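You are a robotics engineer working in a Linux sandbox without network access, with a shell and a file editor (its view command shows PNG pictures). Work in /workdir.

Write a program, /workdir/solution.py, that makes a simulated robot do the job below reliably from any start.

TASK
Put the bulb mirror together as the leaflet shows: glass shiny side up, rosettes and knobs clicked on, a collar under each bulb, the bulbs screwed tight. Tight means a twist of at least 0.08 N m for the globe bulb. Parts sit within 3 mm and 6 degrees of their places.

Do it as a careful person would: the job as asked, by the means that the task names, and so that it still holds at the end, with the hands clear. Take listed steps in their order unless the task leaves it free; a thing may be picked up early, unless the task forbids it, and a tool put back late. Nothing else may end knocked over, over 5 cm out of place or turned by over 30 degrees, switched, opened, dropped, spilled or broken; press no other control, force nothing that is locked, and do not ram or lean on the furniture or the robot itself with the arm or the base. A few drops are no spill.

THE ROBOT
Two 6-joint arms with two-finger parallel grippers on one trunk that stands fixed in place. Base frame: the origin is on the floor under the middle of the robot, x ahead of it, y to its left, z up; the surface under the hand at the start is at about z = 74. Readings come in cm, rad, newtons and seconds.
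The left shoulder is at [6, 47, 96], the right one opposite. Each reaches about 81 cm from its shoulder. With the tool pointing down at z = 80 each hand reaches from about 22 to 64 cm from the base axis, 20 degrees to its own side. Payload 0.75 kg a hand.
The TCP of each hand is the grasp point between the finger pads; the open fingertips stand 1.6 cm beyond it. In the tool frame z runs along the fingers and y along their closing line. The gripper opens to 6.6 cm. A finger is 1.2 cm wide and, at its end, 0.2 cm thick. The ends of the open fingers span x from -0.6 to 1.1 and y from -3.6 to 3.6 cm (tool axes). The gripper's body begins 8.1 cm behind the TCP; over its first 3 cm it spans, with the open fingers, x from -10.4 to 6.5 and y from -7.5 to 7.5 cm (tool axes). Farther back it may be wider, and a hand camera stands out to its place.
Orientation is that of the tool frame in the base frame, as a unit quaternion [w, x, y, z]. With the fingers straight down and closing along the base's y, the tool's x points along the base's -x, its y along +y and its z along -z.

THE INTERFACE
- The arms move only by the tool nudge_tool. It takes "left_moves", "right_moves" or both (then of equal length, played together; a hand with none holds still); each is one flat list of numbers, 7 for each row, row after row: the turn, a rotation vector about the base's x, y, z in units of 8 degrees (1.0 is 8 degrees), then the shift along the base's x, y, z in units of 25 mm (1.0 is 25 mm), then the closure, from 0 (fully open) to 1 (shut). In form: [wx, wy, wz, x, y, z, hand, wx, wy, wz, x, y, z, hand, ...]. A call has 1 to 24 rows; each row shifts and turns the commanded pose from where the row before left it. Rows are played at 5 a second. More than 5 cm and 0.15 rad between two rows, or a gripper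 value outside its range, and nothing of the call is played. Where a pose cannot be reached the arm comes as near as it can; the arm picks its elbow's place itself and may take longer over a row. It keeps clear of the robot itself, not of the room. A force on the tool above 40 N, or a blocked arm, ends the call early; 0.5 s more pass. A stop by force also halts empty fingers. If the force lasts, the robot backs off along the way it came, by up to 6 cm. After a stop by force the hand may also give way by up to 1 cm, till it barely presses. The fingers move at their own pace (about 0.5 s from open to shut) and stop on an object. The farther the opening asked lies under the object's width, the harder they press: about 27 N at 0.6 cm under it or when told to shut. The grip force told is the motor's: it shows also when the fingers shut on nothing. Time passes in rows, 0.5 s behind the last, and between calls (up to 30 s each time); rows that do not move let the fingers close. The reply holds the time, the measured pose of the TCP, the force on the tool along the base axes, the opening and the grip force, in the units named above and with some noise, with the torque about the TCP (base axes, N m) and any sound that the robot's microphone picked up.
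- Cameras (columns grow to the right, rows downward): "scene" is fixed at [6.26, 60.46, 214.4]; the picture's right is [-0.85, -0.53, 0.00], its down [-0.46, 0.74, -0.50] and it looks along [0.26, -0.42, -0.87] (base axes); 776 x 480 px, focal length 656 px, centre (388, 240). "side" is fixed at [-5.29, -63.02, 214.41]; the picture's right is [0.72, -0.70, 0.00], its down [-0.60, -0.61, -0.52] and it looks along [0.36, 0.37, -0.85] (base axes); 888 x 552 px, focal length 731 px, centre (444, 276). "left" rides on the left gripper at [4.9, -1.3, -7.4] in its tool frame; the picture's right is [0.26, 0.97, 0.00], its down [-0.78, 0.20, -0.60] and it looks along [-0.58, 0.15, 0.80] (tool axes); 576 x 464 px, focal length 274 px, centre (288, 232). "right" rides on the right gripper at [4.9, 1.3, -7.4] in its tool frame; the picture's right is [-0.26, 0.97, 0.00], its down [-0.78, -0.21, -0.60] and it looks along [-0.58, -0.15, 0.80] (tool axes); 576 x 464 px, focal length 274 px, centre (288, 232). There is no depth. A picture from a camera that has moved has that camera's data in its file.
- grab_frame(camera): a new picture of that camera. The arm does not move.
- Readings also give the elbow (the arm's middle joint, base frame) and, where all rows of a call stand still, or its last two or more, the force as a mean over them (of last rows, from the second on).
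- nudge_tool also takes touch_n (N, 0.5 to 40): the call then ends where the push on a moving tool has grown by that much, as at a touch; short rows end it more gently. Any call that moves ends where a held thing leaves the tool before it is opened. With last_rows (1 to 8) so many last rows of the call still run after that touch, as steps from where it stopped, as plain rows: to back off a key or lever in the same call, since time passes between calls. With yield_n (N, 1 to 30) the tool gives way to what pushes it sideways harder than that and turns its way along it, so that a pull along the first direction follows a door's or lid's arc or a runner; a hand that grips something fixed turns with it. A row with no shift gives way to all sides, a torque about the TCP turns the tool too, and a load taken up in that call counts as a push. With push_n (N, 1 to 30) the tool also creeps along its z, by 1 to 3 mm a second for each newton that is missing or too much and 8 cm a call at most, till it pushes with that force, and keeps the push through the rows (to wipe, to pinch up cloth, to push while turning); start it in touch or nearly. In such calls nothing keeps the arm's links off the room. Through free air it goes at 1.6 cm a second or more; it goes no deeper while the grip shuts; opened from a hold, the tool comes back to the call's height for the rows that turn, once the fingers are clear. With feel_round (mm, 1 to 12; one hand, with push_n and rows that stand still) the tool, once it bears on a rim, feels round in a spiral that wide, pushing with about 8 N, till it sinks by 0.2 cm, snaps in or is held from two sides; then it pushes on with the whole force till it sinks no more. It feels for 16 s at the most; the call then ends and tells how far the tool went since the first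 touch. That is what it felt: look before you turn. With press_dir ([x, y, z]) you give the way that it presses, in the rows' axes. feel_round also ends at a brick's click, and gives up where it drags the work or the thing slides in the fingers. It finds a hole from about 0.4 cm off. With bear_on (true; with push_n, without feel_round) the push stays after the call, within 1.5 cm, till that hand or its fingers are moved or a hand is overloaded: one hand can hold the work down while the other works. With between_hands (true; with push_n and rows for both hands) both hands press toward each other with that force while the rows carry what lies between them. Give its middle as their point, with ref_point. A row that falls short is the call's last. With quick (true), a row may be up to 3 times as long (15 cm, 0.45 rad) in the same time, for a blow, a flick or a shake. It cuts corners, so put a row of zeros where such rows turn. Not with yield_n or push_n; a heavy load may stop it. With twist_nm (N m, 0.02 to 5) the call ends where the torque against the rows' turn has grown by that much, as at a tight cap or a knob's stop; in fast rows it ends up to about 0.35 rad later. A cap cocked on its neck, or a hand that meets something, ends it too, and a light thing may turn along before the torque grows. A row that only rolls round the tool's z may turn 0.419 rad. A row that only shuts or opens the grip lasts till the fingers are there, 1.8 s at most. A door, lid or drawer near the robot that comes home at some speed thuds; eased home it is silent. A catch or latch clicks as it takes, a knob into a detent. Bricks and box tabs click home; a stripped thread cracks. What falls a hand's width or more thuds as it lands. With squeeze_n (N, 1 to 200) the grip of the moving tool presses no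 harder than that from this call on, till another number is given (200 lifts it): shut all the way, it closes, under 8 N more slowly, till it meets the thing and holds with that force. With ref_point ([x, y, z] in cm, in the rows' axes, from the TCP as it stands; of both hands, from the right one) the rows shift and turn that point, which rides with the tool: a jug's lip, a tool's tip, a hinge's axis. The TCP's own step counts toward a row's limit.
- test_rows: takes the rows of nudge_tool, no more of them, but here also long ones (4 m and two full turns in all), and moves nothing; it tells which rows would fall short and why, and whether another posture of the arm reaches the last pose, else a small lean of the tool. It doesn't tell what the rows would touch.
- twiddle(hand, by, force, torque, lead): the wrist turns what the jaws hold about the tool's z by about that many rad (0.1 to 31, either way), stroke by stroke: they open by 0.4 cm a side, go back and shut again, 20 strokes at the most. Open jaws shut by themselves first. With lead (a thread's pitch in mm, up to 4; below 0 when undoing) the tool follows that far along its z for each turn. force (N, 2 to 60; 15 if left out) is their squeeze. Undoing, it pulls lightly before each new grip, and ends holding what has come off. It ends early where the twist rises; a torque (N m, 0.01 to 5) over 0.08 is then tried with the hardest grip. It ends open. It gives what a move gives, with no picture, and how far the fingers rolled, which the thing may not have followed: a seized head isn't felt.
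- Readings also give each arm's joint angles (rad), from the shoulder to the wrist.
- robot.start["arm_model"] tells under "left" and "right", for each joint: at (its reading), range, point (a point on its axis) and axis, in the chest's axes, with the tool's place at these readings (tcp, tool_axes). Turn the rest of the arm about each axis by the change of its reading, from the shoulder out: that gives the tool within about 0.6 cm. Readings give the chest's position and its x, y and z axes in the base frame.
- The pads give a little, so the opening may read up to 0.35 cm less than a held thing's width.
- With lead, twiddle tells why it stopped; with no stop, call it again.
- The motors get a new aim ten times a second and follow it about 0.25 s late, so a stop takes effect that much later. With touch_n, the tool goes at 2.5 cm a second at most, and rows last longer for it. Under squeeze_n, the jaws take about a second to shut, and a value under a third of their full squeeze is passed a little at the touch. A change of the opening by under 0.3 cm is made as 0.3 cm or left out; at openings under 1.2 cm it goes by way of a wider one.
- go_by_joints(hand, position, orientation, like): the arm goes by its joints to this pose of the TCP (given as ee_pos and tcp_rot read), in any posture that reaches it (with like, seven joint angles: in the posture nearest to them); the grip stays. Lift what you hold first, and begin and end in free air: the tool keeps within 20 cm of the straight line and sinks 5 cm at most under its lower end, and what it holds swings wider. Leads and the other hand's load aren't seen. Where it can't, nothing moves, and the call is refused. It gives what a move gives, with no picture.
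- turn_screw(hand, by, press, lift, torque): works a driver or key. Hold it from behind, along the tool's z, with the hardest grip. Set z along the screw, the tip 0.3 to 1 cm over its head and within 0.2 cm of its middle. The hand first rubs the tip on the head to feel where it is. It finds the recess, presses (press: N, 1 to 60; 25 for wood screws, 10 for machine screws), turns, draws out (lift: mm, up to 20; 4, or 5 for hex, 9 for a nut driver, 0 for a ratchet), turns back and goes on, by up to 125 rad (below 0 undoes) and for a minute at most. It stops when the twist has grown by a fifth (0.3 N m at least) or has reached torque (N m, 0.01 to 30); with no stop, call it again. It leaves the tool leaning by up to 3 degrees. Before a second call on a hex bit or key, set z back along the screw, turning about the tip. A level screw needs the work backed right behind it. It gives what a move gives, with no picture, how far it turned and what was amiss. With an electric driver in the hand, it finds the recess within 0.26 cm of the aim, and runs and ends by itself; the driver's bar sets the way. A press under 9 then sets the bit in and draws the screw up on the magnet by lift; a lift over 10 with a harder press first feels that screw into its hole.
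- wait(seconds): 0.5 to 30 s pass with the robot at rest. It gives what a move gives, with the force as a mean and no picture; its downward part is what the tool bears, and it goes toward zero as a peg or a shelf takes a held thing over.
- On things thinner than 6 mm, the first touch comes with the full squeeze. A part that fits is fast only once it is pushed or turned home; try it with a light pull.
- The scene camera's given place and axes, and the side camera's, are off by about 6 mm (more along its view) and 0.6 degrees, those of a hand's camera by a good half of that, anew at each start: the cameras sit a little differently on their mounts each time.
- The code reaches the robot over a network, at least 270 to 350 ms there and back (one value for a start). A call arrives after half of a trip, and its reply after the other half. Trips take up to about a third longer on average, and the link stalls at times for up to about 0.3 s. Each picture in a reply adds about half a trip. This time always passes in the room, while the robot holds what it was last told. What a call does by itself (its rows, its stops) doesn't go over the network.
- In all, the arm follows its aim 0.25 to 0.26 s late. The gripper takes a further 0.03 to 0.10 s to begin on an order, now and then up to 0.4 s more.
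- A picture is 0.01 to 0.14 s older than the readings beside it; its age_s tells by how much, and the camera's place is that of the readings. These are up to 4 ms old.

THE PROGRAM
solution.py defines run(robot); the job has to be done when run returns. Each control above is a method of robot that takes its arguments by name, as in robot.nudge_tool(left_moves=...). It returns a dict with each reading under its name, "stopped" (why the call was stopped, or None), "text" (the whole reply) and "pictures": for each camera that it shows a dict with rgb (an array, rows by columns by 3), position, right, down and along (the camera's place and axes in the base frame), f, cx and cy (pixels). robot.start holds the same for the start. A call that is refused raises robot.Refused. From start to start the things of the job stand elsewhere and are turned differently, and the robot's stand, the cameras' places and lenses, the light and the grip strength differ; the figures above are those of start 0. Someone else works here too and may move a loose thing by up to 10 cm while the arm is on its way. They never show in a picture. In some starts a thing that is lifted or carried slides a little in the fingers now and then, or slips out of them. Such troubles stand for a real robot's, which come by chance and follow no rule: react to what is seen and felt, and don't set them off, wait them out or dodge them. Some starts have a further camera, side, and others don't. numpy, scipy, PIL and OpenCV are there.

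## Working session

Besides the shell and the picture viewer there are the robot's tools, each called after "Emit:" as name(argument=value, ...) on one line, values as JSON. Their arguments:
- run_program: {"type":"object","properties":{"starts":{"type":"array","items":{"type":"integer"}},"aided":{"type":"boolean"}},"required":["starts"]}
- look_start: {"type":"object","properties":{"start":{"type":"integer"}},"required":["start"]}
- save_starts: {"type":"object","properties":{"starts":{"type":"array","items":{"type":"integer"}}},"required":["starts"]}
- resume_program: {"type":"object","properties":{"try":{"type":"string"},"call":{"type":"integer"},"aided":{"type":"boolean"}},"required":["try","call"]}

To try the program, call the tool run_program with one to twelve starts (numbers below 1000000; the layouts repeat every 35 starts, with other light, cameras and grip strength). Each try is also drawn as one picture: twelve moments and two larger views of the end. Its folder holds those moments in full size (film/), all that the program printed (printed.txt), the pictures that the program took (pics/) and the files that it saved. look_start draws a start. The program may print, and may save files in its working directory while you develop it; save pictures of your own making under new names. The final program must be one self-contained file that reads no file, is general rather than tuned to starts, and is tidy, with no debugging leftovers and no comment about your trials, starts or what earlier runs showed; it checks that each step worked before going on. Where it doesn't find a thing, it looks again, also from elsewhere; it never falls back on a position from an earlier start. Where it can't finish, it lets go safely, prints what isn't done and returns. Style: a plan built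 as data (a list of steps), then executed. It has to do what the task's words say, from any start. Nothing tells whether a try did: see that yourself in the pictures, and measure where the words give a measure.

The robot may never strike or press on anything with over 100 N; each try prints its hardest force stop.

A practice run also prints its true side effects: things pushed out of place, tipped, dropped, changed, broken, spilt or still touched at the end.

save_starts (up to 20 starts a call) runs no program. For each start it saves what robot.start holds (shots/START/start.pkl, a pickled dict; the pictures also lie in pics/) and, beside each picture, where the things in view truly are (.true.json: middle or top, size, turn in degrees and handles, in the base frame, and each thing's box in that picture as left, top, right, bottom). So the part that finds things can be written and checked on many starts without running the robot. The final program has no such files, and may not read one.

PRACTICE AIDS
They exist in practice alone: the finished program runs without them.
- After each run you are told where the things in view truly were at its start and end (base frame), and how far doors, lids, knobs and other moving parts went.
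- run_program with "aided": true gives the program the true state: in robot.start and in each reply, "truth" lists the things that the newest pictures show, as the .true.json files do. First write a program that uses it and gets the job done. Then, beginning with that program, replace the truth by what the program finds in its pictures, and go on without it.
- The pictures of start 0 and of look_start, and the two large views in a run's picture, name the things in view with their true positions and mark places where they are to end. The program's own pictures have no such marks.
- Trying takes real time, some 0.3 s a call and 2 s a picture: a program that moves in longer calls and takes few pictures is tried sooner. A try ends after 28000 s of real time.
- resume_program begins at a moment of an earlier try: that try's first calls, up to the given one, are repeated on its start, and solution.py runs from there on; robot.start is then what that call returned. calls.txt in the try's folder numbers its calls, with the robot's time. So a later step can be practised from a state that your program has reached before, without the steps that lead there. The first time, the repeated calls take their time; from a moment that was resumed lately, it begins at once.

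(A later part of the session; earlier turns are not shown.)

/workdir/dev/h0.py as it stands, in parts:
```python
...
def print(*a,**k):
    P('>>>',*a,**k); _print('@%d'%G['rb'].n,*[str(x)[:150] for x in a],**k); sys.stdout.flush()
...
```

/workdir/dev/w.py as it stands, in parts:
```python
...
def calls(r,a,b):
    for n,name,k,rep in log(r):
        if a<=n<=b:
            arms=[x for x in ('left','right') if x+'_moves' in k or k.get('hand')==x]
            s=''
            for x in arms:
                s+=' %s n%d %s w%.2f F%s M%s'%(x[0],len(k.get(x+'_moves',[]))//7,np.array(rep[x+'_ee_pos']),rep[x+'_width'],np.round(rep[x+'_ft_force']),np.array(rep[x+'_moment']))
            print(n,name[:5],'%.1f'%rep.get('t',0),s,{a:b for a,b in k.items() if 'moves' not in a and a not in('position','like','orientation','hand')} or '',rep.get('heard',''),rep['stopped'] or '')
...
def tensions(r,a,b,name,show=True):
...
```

```bash
cd /workdir; cat dev/w.py; for s in 44 49 53; do echo == $s; sed -n '/^#5 /,/no rosette is within/p' runs/030_start$s/detail.txt | cut -c1-260; done
```

```text
# helpers for harness runs
from vv import *
import core, sys, os
KINDS={k.name:k for k in (BULB,COLLAR,ROSETTE,WHITE_KNOB,ORANGE_KNOB,STAND)}
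def rdir(r):
    if os.path.isdir('/workdir/runs/'+r): return '/workdir/runs/'+r
    a,b=r.split('_'); return f'/workdir/runs/{int(a):03d}_start{b}'
def stream(p):
    out=[]
    with open(p,'rb') as f:
        while True:
            try: out.append(pickle.load(f))
            except Exception: return out
def looks(r):
    out=[]
    for L in stream(rdir(r)+'/looks.pkl'):
        p,R=L['pose']; c=L['centre']
        v=View(dict(rgb=cv2.imdecode(L['jpg'],1),f=L['f'],cx=c[0]+.5,cy=c[1]+.5,position=p,right=R[:,0],down=R[:,1],along=R[:,2]))
        S=L['S']; v.tool=Pose(*L['tool']); fr=S['state']; v.frame=Pose((fr[0],fr[1],0),rot_z(fr[2])); v.tag=L['tag']; v.arm=L['arm']; v.registered=L['reg']; v.n=L['n']; v.S=S; v.truth=L['truth']
        A=S['arms'][L['arm']=='right']; v.opening=A[5]; v.load=A[6] and Part(KINDS[A[6][0]],Pose(*A[6][1]))
        v.hide([v.tool(s) for s in finger_solids(v.opening)]); out.append(v)
    return out
def log(r): return stream(rdir(r)+'/log.pkl')
def label(v):
    im=v.rgb.copy(); cv2.putText(im,'%d %s %s'%(v.n,v.arm[0],'+' if v.registered else '-'),(5,22),0,.7,(255,0,0),2); return im
def calls(r,a,b):
    for n,name,k,rep in log(r):
        if a<=n<=b:
            arms=[x for x in ('left','right') if x+'_moves' in k or k.get('hand')==x]
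            s=''
            for x in arms:
                s+=' %s n%d %s w%.2f F%s M%s'%(x[0],len(k.get(x+'_moves',[]))//7,np.array(rep[x+'_ee_pos']),rep[x+'_width'],np.round(rep[x+'_ft_force']),np.array(rep[x+'_moment']))
            print(n,name[:5],'%.1f'%rep.get('t',0),s,{a:b for a,b in k.items() if 'moves' not in a and a not in('position','like','orientation','hand')} or '',rep.get('heard',''),rep['stopped'] or '')
def lsheet(r,ns,cols=3,k=.75,name='a'):
    sheet(name,[label(v) for v in looks(r) if v.n in ns],cols,k)
class Fake:
    def __init__(s,r): s.start=pickle.load(open(rdir(r)+'/start.pkl','rb'))
def track(r,a,b,name='left',pt=TIP):
    V=looks(r); arm=Arm(Fake(r),name); sl=slice(3,24) if name=='left' else slice(24,45)
    for n,c,k,rep in log(r):
        if a<=n<=b and name+'_moves' in k:
            v=[v for v in V if v.n<n][-1]; arm.errors=v.S['state'][sl]; arm.read(rep); P=v.frame.inverse()@arm.pose
            print(n,'n%d'%(len(k[name+'_moves'])//7),P(pt),'z',P.R[:,2],'w%.2f'%arm.width,'q',arm.joints,'F',np.round(rep[name+'_ft_force']),rep.get('heard',''),[(np.array(t['centre'])-v.frame.p,t['yaw'],t['tilt']) for t in rep.get('truth',[]) if 'glass' in t['name']] if 0 else '')
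def overlay(v,part,size=330,half=None):
    pts=outline(v,v.pose,part.solids)[0]
    if len(part.kind.rim): pts=np.vstack([pts,near_rim(v,part)[0]])
    im=crop(v,part.centre,half or part.kind.radius*1.7,[],size,pts=[pts]); cv2.putText(im,'%d %.2f'%(v.n,part.match),(5,22),0,.7,(0,255,0),2); return im
def loads(r,ns=None,name='a',cols=5):
    ims=[]
    for v in looks(r):
        if v.load and (ns is None or v.n in ns):
            v.hidden[:]=False; g=grips_of(v.load.kind)[0]; s=fit_load(v,v.load,g); ims.append(overlay(v,s.seen_from(v.tool)))
    sheet(name,ims,cols)
def pecks(r,a,b,name,slot):
    V=looks(r); arm=Arm(Fake(r),name); sl=slice(3,24) if name=='left' else slice(24,45)
    v=[v for v in V if v.n<=a][-1]; v.hidden[:]=False; load=fit_load(v,v.load,grips_of(v.load.kind)[0]); arm.errors=v.S['state'][sl]
    for n,c,k,rep in log(r):
        if a<=n<=b and name+'_moves' in k:
            arm.read(rep); P=v.frame.inverse()@arm.pose; d=(P(load.pose.p)-(*slot.at,slot.top))*10; az=heading(P.R[:,0]*-1)
            print(n,'n%d'%(len(k[name+'_moves'])//7),np.round(rot_z(az).T@d,1),'tilt %.1f'%(angle_between(P.R@load.axis,UP)/DEG),np.round(rep[name+'_ft_force']),rep.get('heard',''))
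def tensions(r,a,b,name,show=True):
    V=looks(r); arm=Arm(Fake(r),name); v=[v for v in V if v.n<=a][-1]; A=v.S['arms'][name=='right']; cmd=A[0].copy(); q0=A[4]; P=arm.forward(cmd); out=[]
    for n,c,k,rep in log(r):
        if v.n<n<=b and name+'_moves' in k:
            c0=cmd.copy(); rows=np.reshape(k[name+'_moves'],(-1,7))
            for row in rows:
                P=P.moved(np.r_[row[3:6]*2.5,row[:3]*8*DEG])
                for _ in range(3): cmd=cmd+np.linalg.solve(arm.jacobian(cmd),arm.forward(cmd).step_to(P))
            arm.read(rep); out.append((n,len(rows),cmd-c0,arm.joints-q0,cmd-arm.joints-arm.sag(arm.joints),np.array(rep[name+'_ft_force']),arm.joints.copy()))
            if n>=a and show: print(n,'n%d'%len(rows),'dc',np.round((cmd-c0)*1000,1)[:3],'dq',np.round((arm.joints-q0)*1000,1),'T',np.round(out[-1][4]*1000,1))
            q0=arm.joints.copy()
    return out
def truth_err(v,part):
    T=[t for t in (v.truth or []) if part.kind.name in t['name'] and 'frame' not in t['name'] and (part.kind.name!='bulb' or 'globe' in t['name'])]
    c=part.pose((0,0,part.kind.height/2)); t=min(T,key=lambda t:norm(t['centre']-c)); return (c-t['centre'])*10
def moves(r,name='frame',tol=.15):
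    last=None
    for n,c,k,rep in log(r):
        for t in rep.get('truth') or []:
            if name in t['name']:
                cur=np.r_[t['centre'],t['yaw']*.25]
                if last is None or abs(cur-last).max()>tol: print(n,t['centre'],t['yaw'],end=' | '); last=cur
    print()
def job_at(r,step):
    n,S=pickle.load(open(rdir(r)+'/cp%d.pkl'%step,'rb')); job=Assembler(Fake(r)); T=job.table; up=lambda t: None if t is None else Pose(*t)
    job.eyes.state=S['state']; job.eyes.spread=S['spread']; T.floor=S['floor']; T.loose=[Part(KINDS[n],up(p),m) for n,p,m in S['loose']]
    T.placed={ALL_SLOTS[i]:z for i,z in S['placed'].items()}; T.fast={ALL_SLOTS[i] for i in S.get('fast',[])}; T.loose_glass=up(S['glass']); T.rack=up(S['rack']); T.glass_seated=S.get('seated',bool(S['placed']))
    for a,(c,b,cl,ast,q,w,l) in zip(job.arms,S['arms']):
        a.command,a.bias,a.closure,a.astray,a.joints,a.width=c,b,cl,ast,q,w; a.errors=job.eyes.state[job.eyes.slots[a.name]]
    return job
def lean_of(g): return np.arctan2(-g.pose.R[2,0],-g.pose.R[2,2])/DEG
def heightmap(job,name='a',ground=None):
    h=(ground or job.table.ground()).heights; im=cv2.applyColorMap((np.clip((h-74)/10,0,1)**.5*255).astype(np.uint8),cv2.COLORMAP_TURBO)[::-1,::-1,::-1]
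    return np.ascontiguousarray(im)
== 44
#5 call 134 t 296 set the rosette at (12.6, 10.1)
  hop left [37.8 28.9 75.5] m0.97 lean 10 tw 0 open 4.2 -> goal cost 0.7 @134
   m0.98   again [-0.3 -0.4  0.3] 0 
   load 0.89 [ 0.26 -0.02  1.11] lean 11 y 0  
   load 0.85 [ 0.31 -0.01  1.01] lean 12 y 0 reg 
   load 0.91 [ 0.32 -0.01  0.99] lean 12 y -0 reg 
   in c[ 1.7 -0.   7.8]  F[0.3 0.1 0.3]  it sank and bears again, or is L[0.3 0.2 0.3]  L[0.1 0.3 0.2]  L[-0.1  0.7 -0.9]  F 11.4 snap
  regs --++ cpu 2
#7 call 156 t 343 set the rosette at (12.6, -10.1)
  hop left [38.  39.5 75.5] m0.94 lean 45 tw 0 open 4.2 -> goal cost 3.9 @156
   m0.99   again [-0.4 -1.4 -0.6] 0  truth[-1 -1  0] t0
   load 0.76 [0.32 0.01 1.47] lean 49 y -0   truth[-1 -2 -1] t4
   load 0.72 [0.36 0.03 1.44] lean 49 y -0   truth[ 2  0 -1] t4
   load 0.68 [0.32 0.03 1.52] lean 48 y -1   truth[ 3 -1 -1] t4
   in c[ 2.4  3.1 10.9]  c[-1.6 -1.7 10.7]  c[ 1.3 -4.1  6.9]  F[ 2.3 -1.  -3. ]  it sank and bears again, or is F 3.2 snap
  regs ---- cpu 2
#9 call 176 t 385 set the rosette at (-7.6, 10.1)
  hop left [32.7 26.9 75.5] m0.96 lean 5 tw 0 open 4.2 -> goal cost 0.5 @176
   m0.97   again [ 0.  -0.3  0.2] 0 
   load 0.77 [ 0.52 -0.01  1.03] lean 5 y 0  
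   load 0.89 [ 0.55 -0.02  1.02] lean 6 y 0 reg 
   load 0.94 [ 0.57 -0.02  1.01] lean 7 y -0 reg 
   in c[ 0.4 -0.7  1.8]  L[ 0.2 -0.2  0.5]  F 11.1 snap
  regs +-++ cpu 1
#11 call 194 t 415 set the rosette at (-7.6, -10.1)
  hop left [38.1 44.8 75.5] m0.98 lean 15 tw 0 open 4.2 -> goal cost 1.0 @194
   m0.97   again [ 0.2 -0.4  0.4] 0  truth[-1  0  1] t0
   load 0.83 [ 0.3  -0.02  1.16] lean 18 y 0   truth[-1  1  0] t4
   load 0.89 [ 0.33 -0.01  1.1 ] lean 17 y 0 reg  truth[0 0 0] t2
   load 0.92 [ 0.33 -0.02  1.08] lean 16 y -0 reg  truth[-1  1  1] t1
   in c[ 0.2 -4.3  8.6]  F[ 1.4 -8.7  2. ]  it sank and bears again, or is L[ 2.  -9.2  1.2]  L[ 1.9 -9.1  1.3]  L[ 2.1 -9.   0.9]  F 9.0 
   at rosette m0.03 [ 0.1 -2.7  3.7] +
>>> set the rosette at (-7.6, -10.1): the rosette is not at its place
  closer rosette [36.1 -9.  78.6] t38 a103 m0.61 -> None
  closer rosette [36.1 -9.  78.5] t35 a111 m0.63 -> None
  search rosette []
  regs --+++++++++-+++++++-++---+-+---+++ cpu 8
#11 call 285 t 609 set the rosette at (-7.6, -10.1)
  hop None @285
>>> set the rosette at (-7.6, -10.1): no rosette is within reach
== 49
#5 call 137 t 300 set the rosette at (12.6, 10.1)
  hop left [38.4 23.6 75.5] m0.97 lean 25 tw 0 open 4.2 -> goal cost 1.3 @137
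   m0.99   again [-1.  -0.7 -0.2] 0 
   load 0.83 [ 0.17 -0.05  1.35] lean 27 y 0 reg 
   load 0.86 [ 0.2  -0.07  1.34] lean 28 y 1 reg 
   load 0.82 [ 0.2  -0.07  1.36] lean 28 y 1 reg 
   in c[ 0.5 -0.9  1.1]  L[ 0.6 -0.8  0.7]  L[ 0.4 -0.5 -0.9]  F 13.9 snap
  regs ++++ cpu 2
#7 call 157 t 338 set the rosette at (12.6, -10.1)
  hop left [40.5 40.9 75.5] m0.95 lean -5 tw 0 open 4.2 -> [35.  10.1 77.2] cost 4.5 @157
   m0.97   again [-1.  -0.4  0.2] 0  truth[-2  0  0] t0
   load 0.90 [ 0.47 -0.06  1.04] lean -5 y 0   truth[-3  0  1] t4
   load 0.91 [ 0.5  -0.06  0.97] lean -5 y 0 reg  truth[-2 -1  2] t0
  hop right [35.1 10.  77.9] m1.00 lean 25 tw 0 open 4.2 -> goal cost 1.0 @171
   m0.96   again [ 0.2 -0.3  0.3] 0  truth[-1 -1  1] t0
   load 0.86 [0.4  0.   1.26] lean 25 y 0 reg  truth[-2 -1  0] t1
   load 0.82 [ 0.37 -0.01  1.33] lean 26 y -0 reg  truth[1 0 0] t0
   load 0.81 [ 0.37 -0.02  1.35] lean 26 y -0 reg  truth[0 0 0] t1
   in c[-0.   1.6 11. ]  c[ 0.2 -1.   8.8]  c[4.4 0.8 7.5]  F[8.4 4.5 1.9] : it sank and bears again, or i L[8.6 4.4 2. ]  L[8.7 4.2 1.7]  L[8.5 3.8 1.7]  F 10.9 
   at rosette m0.01 [7.2 2.  2.3] -
>>> set the rosette at (12.6, -10.1): the rosette is not at its place
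  search rosette ['[38.2 28.8 75.5] m0.99', '[35.4 40.7 75.5] m0.97']
  regs --+++++-++++++-+++++-++---+-+---+ cpu 9
#7 call 258 t 543 set the rosette at (12.6, -10.1)
  hop left [38.2 28.8 75.5] m0.99 lean -5 tw 0 open 4.2 -> [35.  10.1 77.2] cost 4.5 @258
   m0.96   again [0.  0.1 0.3] 0 
   load 0.95 [ 0.27 -0.06  1.03] lean -4 y 0 reg 
   load 0.91 [ 0.31 -0.06  0.94] lean -5 y 0 reg 
  hop right [35.2 10.  77.9] m1.00 lean 25 tw 0 open 4.2 -> goal cost 1.0 @273
   m0.95   again [ 0.1 -0.2  0.4] 0 
   load 0.87 [ 0.27 -0.    1.23] lean 26 y 0 reg 
   load 0.81 [0.28 0.   1.26] lean 27 y 0 reg 
   load 0.83 [ 0.26 -0.02  1.3 ] lean 26 y 0 reg 
   in c[ 0.3  4.2 14. ]  c[-1.9 -0.1  7.3]  c[1.6 0.6 6.2]  F[ 2.2  1.4 -0.8] : it sank and bears again, or i L[ 2.2  1.2 -0.5]  L[ 2.1  1.1 -0.4]  L[ 2.2  1.  -0.5]  F 13.2 
   at rosette m0.81 [ 0.9  0.7 -2.6] -
  regs +++++++- cpu 2
#8 call 297 t 615 click on the rosette at (12.6, -10.1)
  regs - cpu 0
#9 call 309 t 632 set the rosette at (-7.6, 10.1)
  hop left [35.4 40.7 75.5] m0.97 lean -5 tw 0 open 4.2 -> goal cost 0.5 @309
   m0.95   again [0.1 0.1 0.5] 0  truth[-2  0  1] t0
   load 0.86 [ 0.49 -0.06  1.01] lean -5 y 0   truth[-2 -1  1] t4
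   load 0.85 [ 0.52 -0.07  0.95] lean -4 y 0   truth[-2  0  1] t1
   load 0.84 [ 0.53 -0.07  0.93] lean -5 y 0   truth[-1 -1  2] t1
   in c[ 1.9  0.4 13.2]  c[ 1.2 -2.  10.4]  c[-0.7 -0.2  2.6]  c[-0.6 -0.1  1.5]  F 10.1 snap
  regs ---- cpu 1
#11 call 329 t 665 set the rosette at (-7.6, -10.1)
  hop None @329
>>> set the rosette at (-7.6, -10.1): no rosette is within reach
== 53
#5 call 119 t 254 set the rosette at (12.6, 10.1)
  hop left [37.5 54.  75.5] m0.98 lean -5 tw 0 open 4.2 -> goal cost 0.3 @119
   m0.89   again [-0.2 -0.3  0.6] 0  truth[3 1 1] t0
   load 0.95 [0.51 0.01 1.01] lean -5 y 0   truth[2 0 1] t4
   load 0.88 [0.53 0.02 0.96] lean -4 y 0 reg  truth[ 0 -1  1] t1
   load 0.92 [0.52 0.02 0.97] lean -4 y 0 reg  truth[0 0 1] t1
   in c[ 0.2 -0.6  2.4]  L[ 0.  -0.3  1.1]  F 9.5 snap
  regs --++ cpu 2
#7 call 137 t 287 set the rosette at (12.6, -10.1)
  hop left [37.7 48.7 75.5] m0.94 lean 20 tw 0 open 4.2 -> goal cost 1.4 @137
   m0.99   again [ 0.1 -0.6  0.1] 0  truth[1 0 0] t0
   load 0.88 [0.34 0.02 1.24] lean 21 y 0   truth[2 0 0] t5
   load 0.81 [0.39 0.01 1.21] lean 22 y 0 reg  truth[-1  0  0] t1
   load 0.80 [0.39 0.02 1.21] lean 22 y 0 reg  truth[0 0 0] t2
   in c[-0.8  1.1  7.7]  c[ 3.7 -1.8 14. ]  c[ 3.5 -3.6  8.2]  F[ 7.4 -7.9  1.6]  it sank and bears again, or is L[ 7.4 -7.7  1.4]  L[ 7.3 -7.6  1.5]  L[ 7.1 -7.6 -0.5]  F 8.5 
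   at rosette m0.00 [0. 0. 0.] -
>>> set the rosette at (12.6, -10.1): the rosette is not at its place
  closer rosette [61.8 -1.9 74.6] m0.76 -> [61.9 -1.9 74.6] m1.00
  search rosette ['[37.9 43.3 75.5] m0.98', '[32.2 37.2 75.5] m0.97', '[61.9 -1.9 74.6] m1.00']
  regs --++-++-+++-++++++ cpu 6
#7 call 195 t 403 set the rosette at (12.6, -10.1)
  hop left [37.9 43.3 75.5] m0.98 lean 20 tw 0 open 4.2 -> goal cost 1.4 @195
   m0.96   again [0.1 0.  0. ] 0 
   load 0.92 [0.31 0.02 1.25] lean 22 y 0 reg 
   load 0.88 [0.35 0.02 1.23] lean 22 y 0 reg 
   load 0.83 [0.36 0.02 1.2 ] lean 22 y 1 reg 
   in c[ 0.3 -0.1  1.5]  L[ 0.6 -0.1  1. ]  L[ 0.6 -0.4 -0.2]  F 11.2 snap
  regs ++++ cpu 1
#9 call 214 t 439 set the rosette at (-7.6, 10.1)
  hop left [32.2 37.2 75.5] m0.97 lean -5 tw 0 open 4.2 -> goal cost 0.5 @214
   m0.95   again [0.2 0.  0.1] 0 
   load 0.90 [0.31 0.02 0.95] lean -5 y 0 reg 
   load 0.92 [0.33 0.02 0.94] lean -6 y 0 reg 
   load 0.85 [0.34 0.02 0.89] lean -6 y 0 reg 
   in c[ 0.9 -1.3  1.1]  L[ 0.7 -0.8 -0.2]  F 9.1 snap
  regs ++++ cpu 1
#11 call 231 t 465 set the rosette at (-7.6, -10.1)
  hop None @231
>>> set the rosette at (-7.6, -10.1): no rosette is within reach
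```

```bash
cd /workdir; cat dev/src/b_arm.py
```

```text
# ---------------------------------------------------------------- the arms

JOINTS = [0, 1, 3, 4, 5, 6]
ELBOW_CRANK = 0.1974
STRETCHED = np.array([0, 1.15, .6, 0, .5, 0])
OPENING = 6.6
SLACK = np.array([6.5, 12.0, 7.0, 3.5, 3.0, 4.0]) / 1000
GIVE_PER_NM = np.array([12.0, 4.0, 5.0, 12.0, 6.0, 20.0]) / 1000
SAG_PER_NM = np.array([0.0, 2.6, 2.7, 0.0, 4.0, 0.0]) / 1000


class Arm:
    """Kinematics and motion of one arm. Joint angles are those of a right arm; a left one is mirrored."""

    def __init__(self, robot, name):
        self.robot, self.name = robot, name
        model = robot.start["arm_model"][name]
        points = np.array(model["point"])
        self.side = 1 if name == "left" else -1
        self.mirror = np.array([-self.side, 1, 1, -self.side, 1, -self.side])
        self.shoulder = points[1] + robot.start["chest position"]
        self.upper, self.fore = norm(points[3] - points[1]), norm(points[5] - points[3])
        self.hand = norm(np.array(model["tcp"]) - points[5])
        self.limits = np.array(model["range"])[JOINTS]
        self.errors = np.zeros(21)
        self.closure = 0.0
        self.astray = False
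        self.heard = ""
        self.load = None
        self.read(robot.start)
        self.command = self.joints.copy()
        self.bias = -self.sag(self.joints)

    def read(self, reply):
        quaternion = np.roll(reply[self.name + "_tcp_rot"], -1)
        self.reading = Pose(reply[self.name + "_ee_pos"], Rotation.from_quat(quaternion).as_matrix())
        self.joints = np.array(reply[self.name + "_joint angles"])[JOINTS] * self.mirror
        for _ in range(2):
            miss = self.forward(self.joints).step_to(self.reading) / [.02, .02, .02, .001, .001, .001]
            rate = self.jacobian(self.joints) / np.array([.02, .02, .02, .001, .001, .001])[:, None]
            self.joints = self.joints + np.linalg.solve(rate.T @ rate + np.eye(6) / .003 ** 2, rate.T @ miss)
        self.width = reply[self.name + "_width"]
        self.twist = reply[self.name + "_moment"][2]

    def links(self, q):
        """Elbow, wrist, the forearm's axes and the tool's axes at these joint angles."""
        waist = rot_z(q[0])
        elbow = self.shoulder + waist @ rot_y(q[1] + ELBOW_CRANK)[:, 2] * self.upper
        forearm = waist @ rot_y(q[1] + q[2]) @ rot_z(q[3])
        return elbow, elbow + forearm[:, 2] * self.fore, forearm, forearm @ rot_y(q[4]) @ rot_z(q[5])

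    def forward(self, q):
        _, wrist, _, R = self.links(q)
        return Pose(wrist + R[:, 2] * self.hand, R)

    def jacobian(self, q):
        elbow, wrist, forearm, R = self.links(q)
        across = rot_z(q[0])[:, 1]
        axes = np.array([UP, across, across, forearm[:, 2], forearm[:, 1], R[:, 2]])
        levers = wrist + R[:, 2] * self.hand - np.array([self.shoulder, self.shoulder, elbow, wrist, wrist, wrist])
        return np.vstack([np.cross(axes, levers).T, axes.T])

    def inverse(self, pose):
        """Joint angles for a pose or an array of poses, with the wrist bent forward; nan where out of reach."""
        x, y, z = np.moveaxis(pose.p - pose.R[..., 2] * self.hand - self.shoulder, -1, 0)
        cosine = (x * x + y * y + z * z - self.upper ** 2 - self.fore ** 2) / (2 * self.upper * self.fore)
        bend, waist = np.arccos(np.where(abs(cosine) < 1, cosine, np.nan)), np.arctan2(y, x)
        pitch = np.arctan2(np.hypot(x, y), z) - np.arctan2(self.fore * np.sin(bend), self.upper + self.fore * cosine)
        M = (rot_z(waist) @ rot_y(pitch + bend)).swapaxes(-1, -2) @ pose.R
        return np.stack([waist, pitch - ELBOW_CRANK, bend + ELBOW_CRANK, np.arctan2(M[..., 1, 2], M[..., 0, 2]),
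                         np.arccos(np.clip(M[..., 2, 2], -1, 1)), np.arctan2(M[..., 2, 1], -M[..., 2, 0])], -1)

    def strain(self, poses):
        """How awkward each of these poses is for the arm; infinite where it is out of the question."""
        q = self.inverse(self.base_error(self.errors).inverse() @ poses)
        readings = q - self.joint_errors(STRETCHED, self.errors)
        rooms = np.minimum(readings - self.limits[:, 0], self.limits[:, 1] - readings)
        shares = np.array([ramp(q[..., 2] - ELBOW_CRANK, .75, .25), ramp(q[..., 4], .6, .12),
                           ramp(rooms[..., 1], .15, .02), ramp(rooms[..., 2:].min(-1), .5, .13)])
        cost = np.tensordot([4, 6, 3, 3], shares ** 2, 1) + .2 * q[..., 3] ** 2 + .08 * q[..., 5] ** 2
        return np.where(np.all(shares < 1, axis=0), cost, np.inf)

    def weight_torques(self, q):
        """What the arm's own weight puts on its joints, in N m."""
        elbow, wrist, forearm, R = self.links(q)
        out = level(q[0])
        masses = np.array([(self.shoulder + elbow) / 2, (elbow + wrist) / 2, wrist + R[:, 2] * 7])
        hand_arm = np.cross(masses[2] - wrist, -UP)
        return 0.088 * np.array([0, (masses - self.shoulder).sum(0) @ out, (masses[1:] - elbow).sum(0) @ out,
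                                 hand_arm @ forearm[:, 2], hand_arm @ forearm[:, 1], 0])

    def sag(self, q):
        return -SAG_PER_NM * self.weight_torques(q)

    def joint_errors(self, q, errors):
        return errors[:6] + np.array([0, errors[6], errors[7], errors[8], errors[8], 0]) * self.weight_torques(q)

    def base_error(self, errors):
        R = rot(errors[12:15])
        return Pose(self.shoulder + errors[9:12] - R @ self.shoulder, R)

    def true_pose(self, q, errors=None):
        """Where the tool really is when the motors read q."""
        errors = self.errors if errors is None else errors
        return self.base_error(errors) @ self.forward(q + self.joint_errors(q, errors))

    @property
    def pose(self):
        return self.true_pose(self.joints)

    def postures(self, pose):
        """All motor readings at which the tool really has this pose."""
        q = self.inverse(self.base_error(self.errors).inverse() @ pose)
        flipped = np.array([*q[:3], wrap(q[3] + np.pi), -q[4], wrap(q[5] + np.pi)])
        found = [q - self.joint_errors(q, self.errors) for q in (q, flipped) if q[2] > ELBOW_CRANK + .12]
        return [q for q in found if np.all(q > self.limits[:, 0]) and np.all(q < self.limits[:, 1])]

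    def solve(self, pose, near=None):
        """The posture nearest to the given one, or else the one with the wrist bent forward; None if there is none."""
        return min(self.postures(pose), default=None,
                   key=lambda q: -q[4] if near is None else abs(q - near)[3:] @ (2, 1, .5))

    def call(self, control, **options):
        reply = getattr(self.robot, control)(**options)
        self.read(reply)
        return reply

    def rows(self, commands):
        """The rows that take the commanded pose through these joint commands."""
        poses = [self.forward(q) for q in (self.command, *commands)]
        steps = [a.step_to(b) for a, b in zip(poses, poses[1:])]
        return np.array([[*(step[3:] / (8 * DEG)), *(step[:3] / 2.5), self.closure] for step in steps])

    def resync(self):
        """After the robot has moved the commanded pose by itself, takes it to be where the arm rests."""
        self.command = self.joints + self.sag(self.joints)
        self.bias, self.astray = np.zeros(6), True

    def commands_for(self, path):
        """Joint commands for a dense list of joint angles, allowing for sag and friction, and the slack they end with."""
        slack = self.command - self.joints - self.sag(self.joints) - self.bias
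        commands, anchor = [self.command], self.joints
        for q in path:
            gone = q - anchor
            moving = abs(gone) > .0004
            slack = np.where(moving, np.sign(gone) * SLACK * np.minimum(1, .5 + abs(gone) / .004), slack)
            anchor = np.where(moving, q, anchor)
            command = q + self.sag(q) + self.bias + slack
            command[2] = max(command[2], ELBOW_CRANK + .08)
            commands.append(np.clip(command, self.limits[:, 0] + .005, self.limits[:, 1] - .005))
        return np.array(commands), slack

    def clock(self, commands, speed):
        """How many rows have passed at each of these commands."""
        poses = [self.forward(c) for c in commands]
        steps = np.array([a.step_to(b) for a, b in zip(poses, poses[1:])])
        cost = np.max([np.linalg.norm(steps[:, :3], axis=1) / min(4.5, speed / 5),
                       np.linalg.norm(steps[:, 3:], axis=1) / min(.125, speed / 60),
                       abs(np.diff(commands, axis=0)).max(1) / .25], axis=0)
        return np.concatenate([[0], np.cumsum(cost + 1e-6)])

    def learn_bias(self, before, slack):
        tension = self.command - self.joints - self.sag(self.joints) - self.bias
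        moved = (abs(self.joints - before) > .004) & (abs(slack) > .9 * SLACK)
        self.bias = self.bias + np.where(moved, .7 * (tension - slack), tension - np.clip(tension, -SLACK, SLACK))

    def follow(self, path, speed=20.0, **options):
        return follow({self: path}, speed, **options)

    def line(self, start, end, near):
        """Joint angles along the straight way between two poses, or None if the arm cannot keep to it."""
        step = start.step_to(end)
        count = int(max(norm(step[:3]) / 1.5, norm(step[3:]) / .08)) + 1
        path = []
        for share in np.arange(1, count + 1) / count:
            q = self.solve(start.moved(step * share), near)
            if q is None or abs(q - near).max() > .7:
                return None
            path.append(q)
            near = q
        return path

    def chain(self, poses, q):
        """Joint angles from q along straight ways through these poses, or None."""
        path = [q]
        for start, end in zip(poses, poses[1:]):
            piece = self.line(start, end, path[-1])
            if piece is None:
                return None
            path += piece
        return path

    def move(self, *poses, speed=20.0, **options):
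        path = self.chain([self.pose, *poses], self.joints)
        if path is None:
            raise Trouble(f"the {self.name} arm cannot reach {np.round(poses[-1].p)}")
        return self.follow(path[1:], speed, **options)

    def sweep(self, q, speed=20.0, **options):
        return self.follow(blend(self.joints, q), speed, **options)

    def creep(self, point, target, speed=4.0, **options):
        """Brings a point of the tool's frame to a target nearby with the three joints that do it most finely."""
        q, path = self.joints.copy(), []
        start = self.pose(point)
        count = int(norm(target - start) / .25) + 1
        for share in np.arange(1, count + 1) / count:
            pose, rates = self.true_pose(q), self.jacobian(q)
            rates = rates[:3] + np.cross(rates[3:].T, pose.R @ point).T
            q[:3] += np.linalg.solve(rates[:, :3], start + (target - start) * share - pose(point))
            path.append(q.copy())
        return self.follow(path, speed, **options)

    def lean_on(self, point, force):
        """Adds this much force (N) at a point of the tool's frame to what the tool presses with."""
        rates = self.jacobian(self.joints)
        rates = rates[:3] + np.cross(rates[3:].T, self.pose.R @ point).T
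        change = GIVE_PER_NM * (rates.T @ force) / 100
        rows = self.rows([self.command + change * share for share in (.5, 1)])
        self.command = self.command + change
        return play({self: rows})

    def relax(self):
        """Stops pressing, without moving."""
        command = self.joints + self.sag(self.joints) + self.bias
        rows = self.rows([(self.command + command) / 2, command])
        self.command = command
        return play({self: rows})

    def aim(self, point, target, within=.15, tries=2):
        """Creeps until a point of the tool's frame is at a target, more closely across than up and down."""
        for _ in range(tries):
            if norm((self.pose(point) - target) * (1, 1, .4)) < within:
                break
            self.creep(point, target)

    def feel(self, width_mm, force):
        """Feels round for a hole or a pin below the load, and pushes down into it with this force."""
        reply = self.call("nudge_tool", **{self.name + "_moves": self.rows([self.command] * 3).ravel().tolist()},
                          feel_round=width_mm, push_n=force, press_dir=[0, 0, -1])
        self.heard += reply.get("heard", "")
        self.resync()

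    def jump(self, q):
        """Goes to these joint angles by the robot's own way through free air."""
        command = q + self.sag(q)
        pose, like = self.forward(command), np.zeros(7)
        like[JOINTS] = command * self.mirror
        self.call("go_by_joints", hand=self.name, position=pose.p.tolist(), like=like.tolist(),
                  orientation=np.roll(Rotation.from_matrix(pose.R).as_quat(), 1).tolist())
        self.command, self.bias, self.astray = command, np.zeros(6), False

    def grip(self, width, squeeze=None):
        self.closure = float(np.clip(1 - width / OPENING, 0, 1))
        options = {} if squeeze is None else {"squeeze_n": squeeze}
        return play({self: self.rows([self.command] * (1 if squeeze is None else 3))}, **options)


def blend(start, end):
    """Joint angles in even steps between two postures."""
    return list(np.linspace(start, end, int(abs(end - start).max() / .05) + 2)[1:])


def play(rows, **options):
    """Plays rows on one arm or on both together and returns the last reply; a stop is a Trouble."""
    arms = list(rows)
    for first in range(0, len(rows[arms[0]]), 24):
        moves = {arm.name + "_moves": rows[arm][first:first + 24].ravel().tolist() for arm in arms}
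        reply = arms[0].robot.nudge_tool(**moves, **options)
        for arm in arms:
            arm.read(reply)
            arm.heard += reply.get("heard", "")
            if reply["stopped"] or "out of reach" in reply["text"]:
                arm.resync()
        if reply["stopped"]:
            raise Trouble(reply["stopped"])
    return reply


def follow(paths, speed, loaded=False, **options):
    """Takes one arm, or both in step, along dense lists of joint angles."""
    plans = {arm: (*arm.commands_for(path), arm.joints) for arm, path in paths.items()}
    clocks = {arm: arm.clock(plan[0], speed) for arm, plan in plans.items()}
    needed = max(clock[-1] for clock in clocks.values())
    shares = np.ones(int(np.ceil(needed)) + (2 if needed > 2.5 else 0))
    if len(shares) > 3:
        shares[[0, -2, -1]] = .55, .7, .3
    shares = np.cumsum(shares) / shares.sum()
    rows = {arm: arm.rows(np.column_stack([np.interp(shares * clock[-1], clock, joint) for joint in plans[arm][0].T]))
            for arm, clock in clocks.items()}
    for arm, plan in plans.items():
        arm.command = plan[0][-1]
    reply = play(rows, **options)
    for arm, (_, slack, before) in plans.items():
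        if not loaded:
            arm.learn_bias(before, slack)
    return reply
```

```bash
cd /workdir/dev; cat > q20.py <<'E'
from w import *
np.set_printoptions(precision=2,suppress=True,linewidth=200)
for r,a,b,nm in (('30_44',205,214,'left'),('30_49',183,193,'right'),('30_53',147,158,'left')):
    print(r); calls(r,a,b); tensions(r,a,b,nm)
E
python3 q20.py 2>&1 | cut -c1-250
```

```text
30_44
205 grab_ 0.0  {'camera': 'left'}  
206 nudge 439.1  l n2 [35.34 -6.49 81.6 ] w2.88 F[-2.  3.  1.] M[0.07 0.01 0.05]   
207 nudge 441.3  l n6 [35.33 -6.79 81.28] w2.88 F[-3.  7.  9.] M[0.08 0.   0.04]   
208 nudge 449.0  l n3 [35.42 -7.19 80.62] w2.88 F[0. 1. 0.] M[-0.07 -0.06 -0.01] {'feel_round': 4, 'push_n': 10, 'press_dir': [0, 0, -1]}  stopped in row 3 (left hand): it sank and bears again, or is held from two sides; the commanded pose is now the
209 nudge 450.4  l n2 [35.47 -7.23 80.54] w2.88 F[ 2. -4.  3.] M[-0.03 -0.05 -0.04]   
210 nudge 451.6  l n2 [35.47 -7.22 80.55] w2.88 F[ 3. -5.  6.] M[ 0.04  0.02 -0.03]   
211 nudge 452.9  l n2 [35.48 -7.21 80.51] w2.88 F[ 1. -2.  9.] M[ 0.   -0.03 -0.04]   
212 nudge 454.3  l n2 [35.48 -7.21 80.54] w2.88 F[-1.  1.  0.] M[-0.1  -0.02 -0.01]   
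213 nudge 455.7  l n3 [35.44 -7.32 80.55] w4.18 F[ 1. -4. -0.] M[0.03 0.   0.04] {'squeeze_n': 200}  
214 nudge 457.8  l n6 [34.84 -6.27 84.87] w4.18 F[ 2. -2. -2.] M[ 0.03 -0.02  0.03]   
206 n2 dc [-14.4  11.1  -0. ] dq [ -4.4  10.9   0.1  -0.2 -13.4   2.5] T [-5.3 13.3 -0.2 -9.6 -4.6 13.1]
207 n6 dc [  0.3  28.6 -11.7] dq [ -0.4  14.7 -17.2  -7.7   1.1   5.9] T [-4.6 27.3  5.2 -1.9 -5.6  7.2]
208 n3 dc [ 0. -0.  0.] dq [ -1.3   7.4  14.4  -0.8 -48.6   5.8] T [-3.3 19.9 -9.3 -1.1 43.   1.3]
209 n2 dc [ 0.  10.8  5.6] dq [  0.3  -2.5   9.9   0.9 -16.4   0.5] T [ -3.6  33.2 -13.5  -2.3  61.3   0.8]
210 n2 dc [ 0.  10.9  5.6] dq [ 0.5  0.5 -1.7 -1.7  2.8  3. ] T [-4.1 43.6 -6.2 -0.9 60.3 -2.1]
211 n2 dc [ 0.  10.8  5.6] dq [-0.7  0.2  1.1  3.6 -1.8 -2.4] T [-3.4 54.2 -1.6 -4.8 64.   0.4]
212 n2 dc [  0.  -34.5  -7.5] dq [-0.  -0.3 -0.6 -0.   1.   0. ] T [-3.4 20.  -8.6 -0.9 42.1  1.2]
213 n3 dc [ 0.  0. -0.] dq [-0.8  0.2  0.1 -2.4 -4.4 -1.3] T [-2.6 19.8 -8.7  1.5 46.5  2.5]
214 n6 dc [  -5.4 -116.5   36.2] dq [ -1.3 -98.   33.3   0.8  82.3  -1.7] T [-6.7  0.7 -5.6 -4.1 38.8  5.5]
30_49
183 grab_ 0.0  {'camera': 'right'}  
184 nudge 387.1  r n2 [ 59.08 -11.04  81.47] w2.88 F[-5. -4.  0.] M[ 0.    0.07 -0.03]   
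185 nudge 388.4  r n2 [ 58.93 -10.76  81.42] w2.88 F[-2. -1.  0.] M[-0.05  0.07  0.01]   
186 nudge 389.6  r n2 [ 58.96 -11.01  81.21] w2.88 F[ 4.  3. -0.] M[ 0.04  0.05 -0.02]   
187 nudge 392.3  r n9 [ 59.37 -10.83  81.07] w2.88 F[-4. -4.  6.] M[-0.03  0.02 -0.01]   
188 nudge 395.7  r n3 [ 59.75 -10.52  80.46] w2.88 F[3. 3. 2.] M[-0.05  0.06 -0.02] {'feel_round': 4, 'push_n': 10, 'press_dir': [0, 0, -1]}  stopped in row 3 (right hand): it sank and bears again, or is held from two sides; the commanded pose is now
189 nudge 396.9  r n2 [ 59.77 -10.52  80.46] w2.88 F[4. 2. 5.] M[ 0.09  0.   -0.02]   
190 nudge 398.4  r n2 [ 59.77 -10.56  80.43] w2.88 F[3. 2. 8.] M[ 0.04 -0.11  0.  ]   
191 nudge 399.7  r n2 [ 59.75 -10.6   80.43] w2.88 F[ 2.  2. 11.] M[ 0.13 -0.09  0.02]   
192 nudge 400.9  r n2 [ 59.75 -10.58  80.43] w2.88 F[1. 0. 1.] M[ 0.07 -0.11  0.04]   
193 nudge 402.6  r n3 [ 59.67 -10.62  80.41] w4.18 F[ 1.  1. -1.] M[ 0.02 -0.06 -0.01] {'squeeze_n': 200}  
184 n2 dc [-16.4  11.1 -18.1] dq [ -9.3  16.3 -16.6   6.1   3.   -1.3] T [ -4.9  19.7 -18.4   3.2   4.4  -4.6]
185 n2 dc [14.8 -1.9 11.7] dq [ 4.1  0.1  2.4  3.3 -5.6 -3.9] T [ 5.8 17.7 -9.1 -0.1 10.  -0.7]
186 n2 dc [-14.8 -20.5   6.5] dq [-3.6  0.8  4.7  0.3 -1.1  0.7] T [-5.4 -3.5 -7.3 -0.4 11.1 -1.5]
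187 n9 dc [ 10.6  49.7 -30.2] dq [ -1.5  17.9 -28.8   0.9   4.3  -4.4] T [ 6.7 28.4 -8.6 -1.3  6.8  3. ]
188 n3 dc [ 0.  0. -0.] dq [  0.3   4.4  23.2   0.3 -65.1   0.9] T [  6.4  24.  -31.8  -1.6  72.    2. ]
189 n2 dc [-0.  11.4  6.2] dq [ 1.  -0.1  0.5 -5.2 -1.3 -0.8] T [  5.4  35.5 -26.1   3.9  75.7   2.7]
190 n2 dc [-0.  11.4  6.2] dq [ -0.5  -4.5  11.8  -0.4 -13.1   0. ] T [  5.9  51.4 -31.7   4.6  91.2   2.7]
191 n2 dc [ 0.  11.4  6.2] dq [-1.1 -1.   1.6  3.4  0.4 -0.8] T [  6.9  63.8 -27.1   1.5  93.2   3.4]
192 n2 dc [ -0.5 -40.3  -3.9] dq [ 2.1  1.8 -4.1 -8.3  4.3  6.2] T [  4.4  21.7 -26.9   6.4  67.4  -4. ]
193 n3 dc [-0.  0. -0.] dq [-0.8 -1.   1.6  4.6  3.  -2.7] T [  5.2  22.7 -28.5   1.8  64.4  -1.3]
30_53
147 nudge 306.9  l n2 [54.12  6.17 82.22] w2.92 F[ 0. -1.  1.] M[-0.01  0.08  0.01]   
148 grab_ 0.0  {'camera': 'left'}  
149 nudge 309.1  l n3 [53.61  5.52 81.41] w2.92 F[ 1. -0.  1.] M[0.03 0.03 0.02]   
150 nudge 310.4  l n2 [53.81  5.92 81.15] w2.92 F[-4.  4.  0.] M[-0.03  0.02  0.  ]   
151 nudge 312.6  l n6 [54.24  5.64 81.77] w2.92 F[ 2. -1. -1.] M[0.01 0.03 0.03]   
152 nudge 315.7  l n11 [54.22  5.47 81.18] w2.92 F[-6.  5.  7.] M[0.01 0.   0.05]   
153 nudge 321.7  l n3 [54.56  5.05 80.49] w2.89 F[ 2. -1. -0.] M[ 0.03 -0.01 -0.01] {'feel_round': 4, 'push_n': 10, 'press_dir': [0, 0, -1]}  stopped in row 3 (left hand): it sank and bears again, or is held from two sides; the commanded pose is now 
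154 nudge 322.9  l n2 [54.56  5.07 80.47] w2.89 F[ 3. -3.  2.] M[0.01 0.   0.  ]   
155 nudge 324.2  l n2 [54.55  5.08 80.48] w2.89 F[ 3. -3.  6.] M[0.03 0.06 0.  ]   
156 nudge 325.5  l n2 [54.52  5.08 80.28] w2.90 F[ 4. -4.  8.] M[-0.02  0.1   0.01]   
157 nudge 326.8  l n2 [54.55  5.07 80.21] w2.89 F[ 2. -2.  2.] M[-0.05  0.   -0.02]   
158 nudge 328.4  l n3 [54.5   5.12 80.19] w4.19 F[ 2. -1. -0.] M[-0.04 -0.04  0.  ] {'squeeze_n': 200}  
147 n2 dc [15.5 18.2 38.2] dq [  9.7  14.3  43.1   7.2 -78.7  10.1] T [ 0.3 23.7 -0.8  1.3 -8.4 -1.3]
149 n3 dc [-16.6   9.2   5.7] dq [-11.3   7.3  15.5  -5.5 -30.3 -12.2] T [ -5.   25.6 -10.6  -4.    4.3  -0.1]
150 n2 dc [17.5 -0.1 -0.3] dq [ 9.   5.  -3.  -8.8  6.2  4.2] T [ 3.6 20.6 -7.9  4.7 -1.9 -4.3]
151 n6 dc [-10.1 -24.3 -15.3] dq [ -1.    1.7 -20.7   8.6   2.1  -7.5] T [-5.5 -5.4 -2.4 -3.9 -4.   3.2]
152 n11 dc [ -2.3  49.3 -11.8] dq [-0.8 13.5 -6.4 -5.4 -6.5  3.2] T [-7.  30.4 -7.8  1.5  2.6 -0.1]
153 n3 dc [ 0. -0.  0.] dq [  0.3  10.3  12.1  -4.1 -54.9   9.4] T [ -7.3  20.2 -20.    5.6  57.6  -9.5]
154 n2 dc [ 0.  11.3  6. ] dq [ 0.3 -0.6  1.9 -0.  -1.5  0.2] T [ -7.5  32.  -15.8   5.   61.3  -9.6]
155 n2 dc [ 0.  11.2  6. ] dq [ 0.  -0.7  0.9  0.  -0.2  0. ] T [ -7.5  43.9 -10.7   4.4  63.6  -9.5]
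156 n2 dc [ 0.  11.2  6. ] dq [ 0.3  1.8  3.5 -2.2 -5.9  1.1] T [ -7.8  53.4  -8.3   6.1  71.7 -10.5]
157 n2 dc [  0.5 -33.2 -11.7] dq [ 0.   1.5  0.   0.9 -3.  -0.6] T [ -7.3  18.8 -20.    4.8  60.6  -9.1]
158 n3 dc [ 0.  0. -0.] dq [ 0.4 -0.2  0.2 -1.9  3.7  1.4] T [ -7.7  19.  -20.1   6.7  56.9 -10.5]
```

```bash
cd /workdir; grep -h "^   in" runs/030_start*/detail.txt | sed 's/it sank and bears again, or is*/SB/g; s/L\[[^]]*\]/L/g; s/  */ /g' | cut -c1-170
```

```text
 in c[ 1.7 -0. 7.8] F[0.3 0.1 0.3] SB L L L F 11.4 snap
 in c[ 2.4 3.1 10.9] c[-1.6 -1.7 10.7] c[ 1.3 -4.1 6.9] F[ 2.3 -1. -3. ] SB F 3.2 snap
 in c[ 0.4 -0.7 1.8] L F 11.1 snap
 in c[ 0.2 -4.3 8.6] F[ 1.4 -8.7 2. ] SB L L L F 9.0 
 in c[ 0.1 -0.9 0.3] L L L F 14.2 snap
 in c[0.9 0.3 1.4] L L F 12.1 snap
 in c[-0.2 -0.3 2.1] L L F 15.0 snap
 in c[ 0.3 -0.2 9.6] c[ 0.8 -0.9 0.7] L L F 9.8 snap
 in c[-0.3 -0.3 24.3] c[ 1.9 -2.2 20.2] F[ 2.9 -1.5 9. ] SB c[ 4.6 -2.5 6.6] L F 5.0 
 in c[ 0.2 0.1 25.7] c[-0.2 0. 10.7] c[0.4 0.2 0.5] F 5.1 
 in c[-0.3 -1. 26.5] c[-1. 0.4 12.6] c[-0.4 0.1 1. ] F 4.7 
 in c[-0.8 -0.3 25.4] c[-0.3 0.6 13.4] c[-0. 0.6 1.1] F 6.9 
 in c[-0.3 -1. 25.5] c[ 0.1 0.3 12.9] c[0.1 0.4 0.1] F 5.0 
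 in c[ 1.7 1.7 20.3] F[ 0.4 0. 10.2] : SB c[0.8 0.3 0.1] F 7.0 
 in c[-0.3 -0.3 1.1] F 0.3 
 in c[ 0.1 -1.3 1.7] F 1.0 
 in c[ 0.5 -2.2 12.9] c[ 0.8 1.3 13.8] c[-0.7 -0.3 1.3] F 0.1 
 in c[-0.7 -0.6 1.5] F 1.0 
 in c[ 2.2 -1.7 4.6] c[ 2.4 -2.9 0.4] F 6.0 
 in c[ 0. -0.8 1.9] F 0.3 
 in c[-0.9 -1.1 0.2] F 1.2 
 in c[1.2 0.3 2.3] L F 5.6 
 in c[ 1.5 -0.1 2. ] L L L F 10.6 
 in c[1.1 0.2 9.7] c[ 1.6 -0.9 5.2] F[ 0.3 -0.3 1.2] SB L L L F 12.3 
 in c[3. 2.8 7.9] F[0.1 0.3 0.1] : SB F 3.6 snap
 in c[ 2.1 -2.7 6.6] F[ 0.8 -0.7 -0.8] SB F 2.2 snap
 in c[ 0.8 -1.8 5.1] F[ 1.6 -3.1 -0.5] SB L L L F 13.0 snap
 in c[-0.3 1.4 22.7] c[ 1.8 -1.3 27.3] c[ 1.3 -1.9 20.1] F[ 2.4 -1.7 12.2] SB c[ 4.4 -2.7 8.4] L F 16.2 
 in c[-0.1 0.2 12.7] c[ 0.7 -0.5 -0.2] F 3.6 
 in c[ 0.4 0.4 25.6] c[ 1.2 1.3 20.7] F[ 1.9 1. -2.5] F 4.1 
 in c[ 1.2 -0.3 25.2] c[ 4.4 1.4 20.4] F[ 1.3 0.5 12.9] : SB c[2.8 0.7 8.1] L F 8.0 
 in c[-0.7 0.5 25.5] c[ 1.6 2.7 20.2] F[ 1.2 1.1 -0.2] : SB F 3.2 
 in c[ 1. -0. 13.4] c[ 1. -0.6 1.7] F 10.5 
 in c[-0.8 -0. 12.9] c[1.2 1.3 5.6] c[ 0.9 0.7 -1.1] F 5.4 
 in c[-1.1 -0.8 14.5] c[ 0.5 -0.3 0.4] F 0.6 
 in c[ 0.8 -0.7 13.4] c[-0.6 -0.2 2.4] L F 3.8 
 in c[0.9 2. 4.6] c[1.6 2.9 0.2] F 3.1 
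 in c[-1.5 -1.2 0.5] F 0.2 
 in c[ 1.3 -0.7 13.5] c[-1. 0.3 13.6] c[1.2 1.8 5.1] c[ 0.3 -0.1 -0.4] F 5.8 
 in c[-0.6 0.2 -0.2] F 1.1 
 in c[ 1.1 -1.1 8.7] F[ 2.6 -2.4 3.3] SB c[ 2.9 -2.5 3.2] L L L F 10.8 
 in c[-1.6 -1.2 13.2] c[ 0.9 0.5 16.3] c[ 1.3 -0.1 7.9] F[ 0.7 0.4 -0.6] L L L F 24.1 snap
 in c[ 0.5 -0.9 1.1] L L F 13.9 snap
 in c[-0. 1.6 11. ] c[ 0.2 -1. 8.8] c[4.4 0.8 7.5] F[8.4 4.5 1.9] : SB L L L F 10.9 
 in c[ 0.3 4.2 14. ] c[-1.9 -0.1 7.3] c[1.6 0.6 6.2] F[ 2.2 1.4 -0.8] : SB L L L F 13.2 
 in c[ 1.9 0.4 13.2] c[ 1.2 -2. 10.4] c[-0.7 -0.2 2.6] c[-0.6 -0.1 1.5] F 10.1 snap
 in c[ 0.3 -0.5 4. ] c[ 0.5 -0.7 3.7] L L F 11.9 snap
 in c[ 1.5 0.4 12.4] c[-0.8 0.3 8.8] c[1.2 0.3 1. ] L L L F 12.3 snap
 in c[0.3 0.2 2.4] L F 12.9 snap
 in c[ 0.9 -0.5 3. ] c[ 0.8 -0.6 1.6] L L F 12.4 snap
 in c[ 1.6 0.9 25.8] c[-0.7 -2.5 25.7] c[-0.5 0.3 12.4] c[-0.6 0.3 -0.3] F 3.5 
 in c[ 2. 1. 19.1] F[ 1.3 0.2 -0.2] : SB F 1.1 
 in c[ 0.4 0.7 13.4] c[-0.1 0.8 0.5] F 3.5 
 in c[ 0.3 -0.2 13.8] c[ 1.3 -0.2 1.5] F 6.0 
 in c[ 0.3 -0.2 24.1] c[-0.5 -0.6 13.3] c[-0.7 0. 0.5] F 5.0 
 in c[ 0.6 0.1 13.9] c[ 0.9 -0.1 1.4] F 4.8 
 in c[1.3 1.5 0.9] F 1.0 
 in c[-0.5 2.2 0.7] F 1.9 
 in c[2.2 3.4 6.6] c[3. 7.7 0.8] F 3.6 
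 in c[0. 0.8 1.8] F 0.4 
 in c[-0.6 0.2 -0.2] F 0.6 
 in c[ 2. -0.7 14.6] c[ 0. -0.8 13.7] c[0.5 0.2 2.4] L F 5.6 
 in c[ 0.4 -0.1 0.9] F 0.6 
 in c[0.2 0.6 0.7] F 0.3 
 in c[-1. -0.5 1.2] F 0.3 
 in c[0.7 0.4 2.5] L L L F 10.0 
 in c[ 0.6 -0.6 1.8] L L L F 11.7 
 in c[ 0.2 -0.6 2.4] L F 9.5 snap
 in c[-0.8 1.1 7.7] c[ 3.7 -1.8 14. ] c[ 3.5 -3.6 8.2] F[ 7.4 -7.9 1.6] SB L L L F 8.5 
 in c[ 0.3 -0.1 1.5] L L F 11.2 snap
 in c[ 0.9 -1.3 1.1] L F 9.1 snap
```

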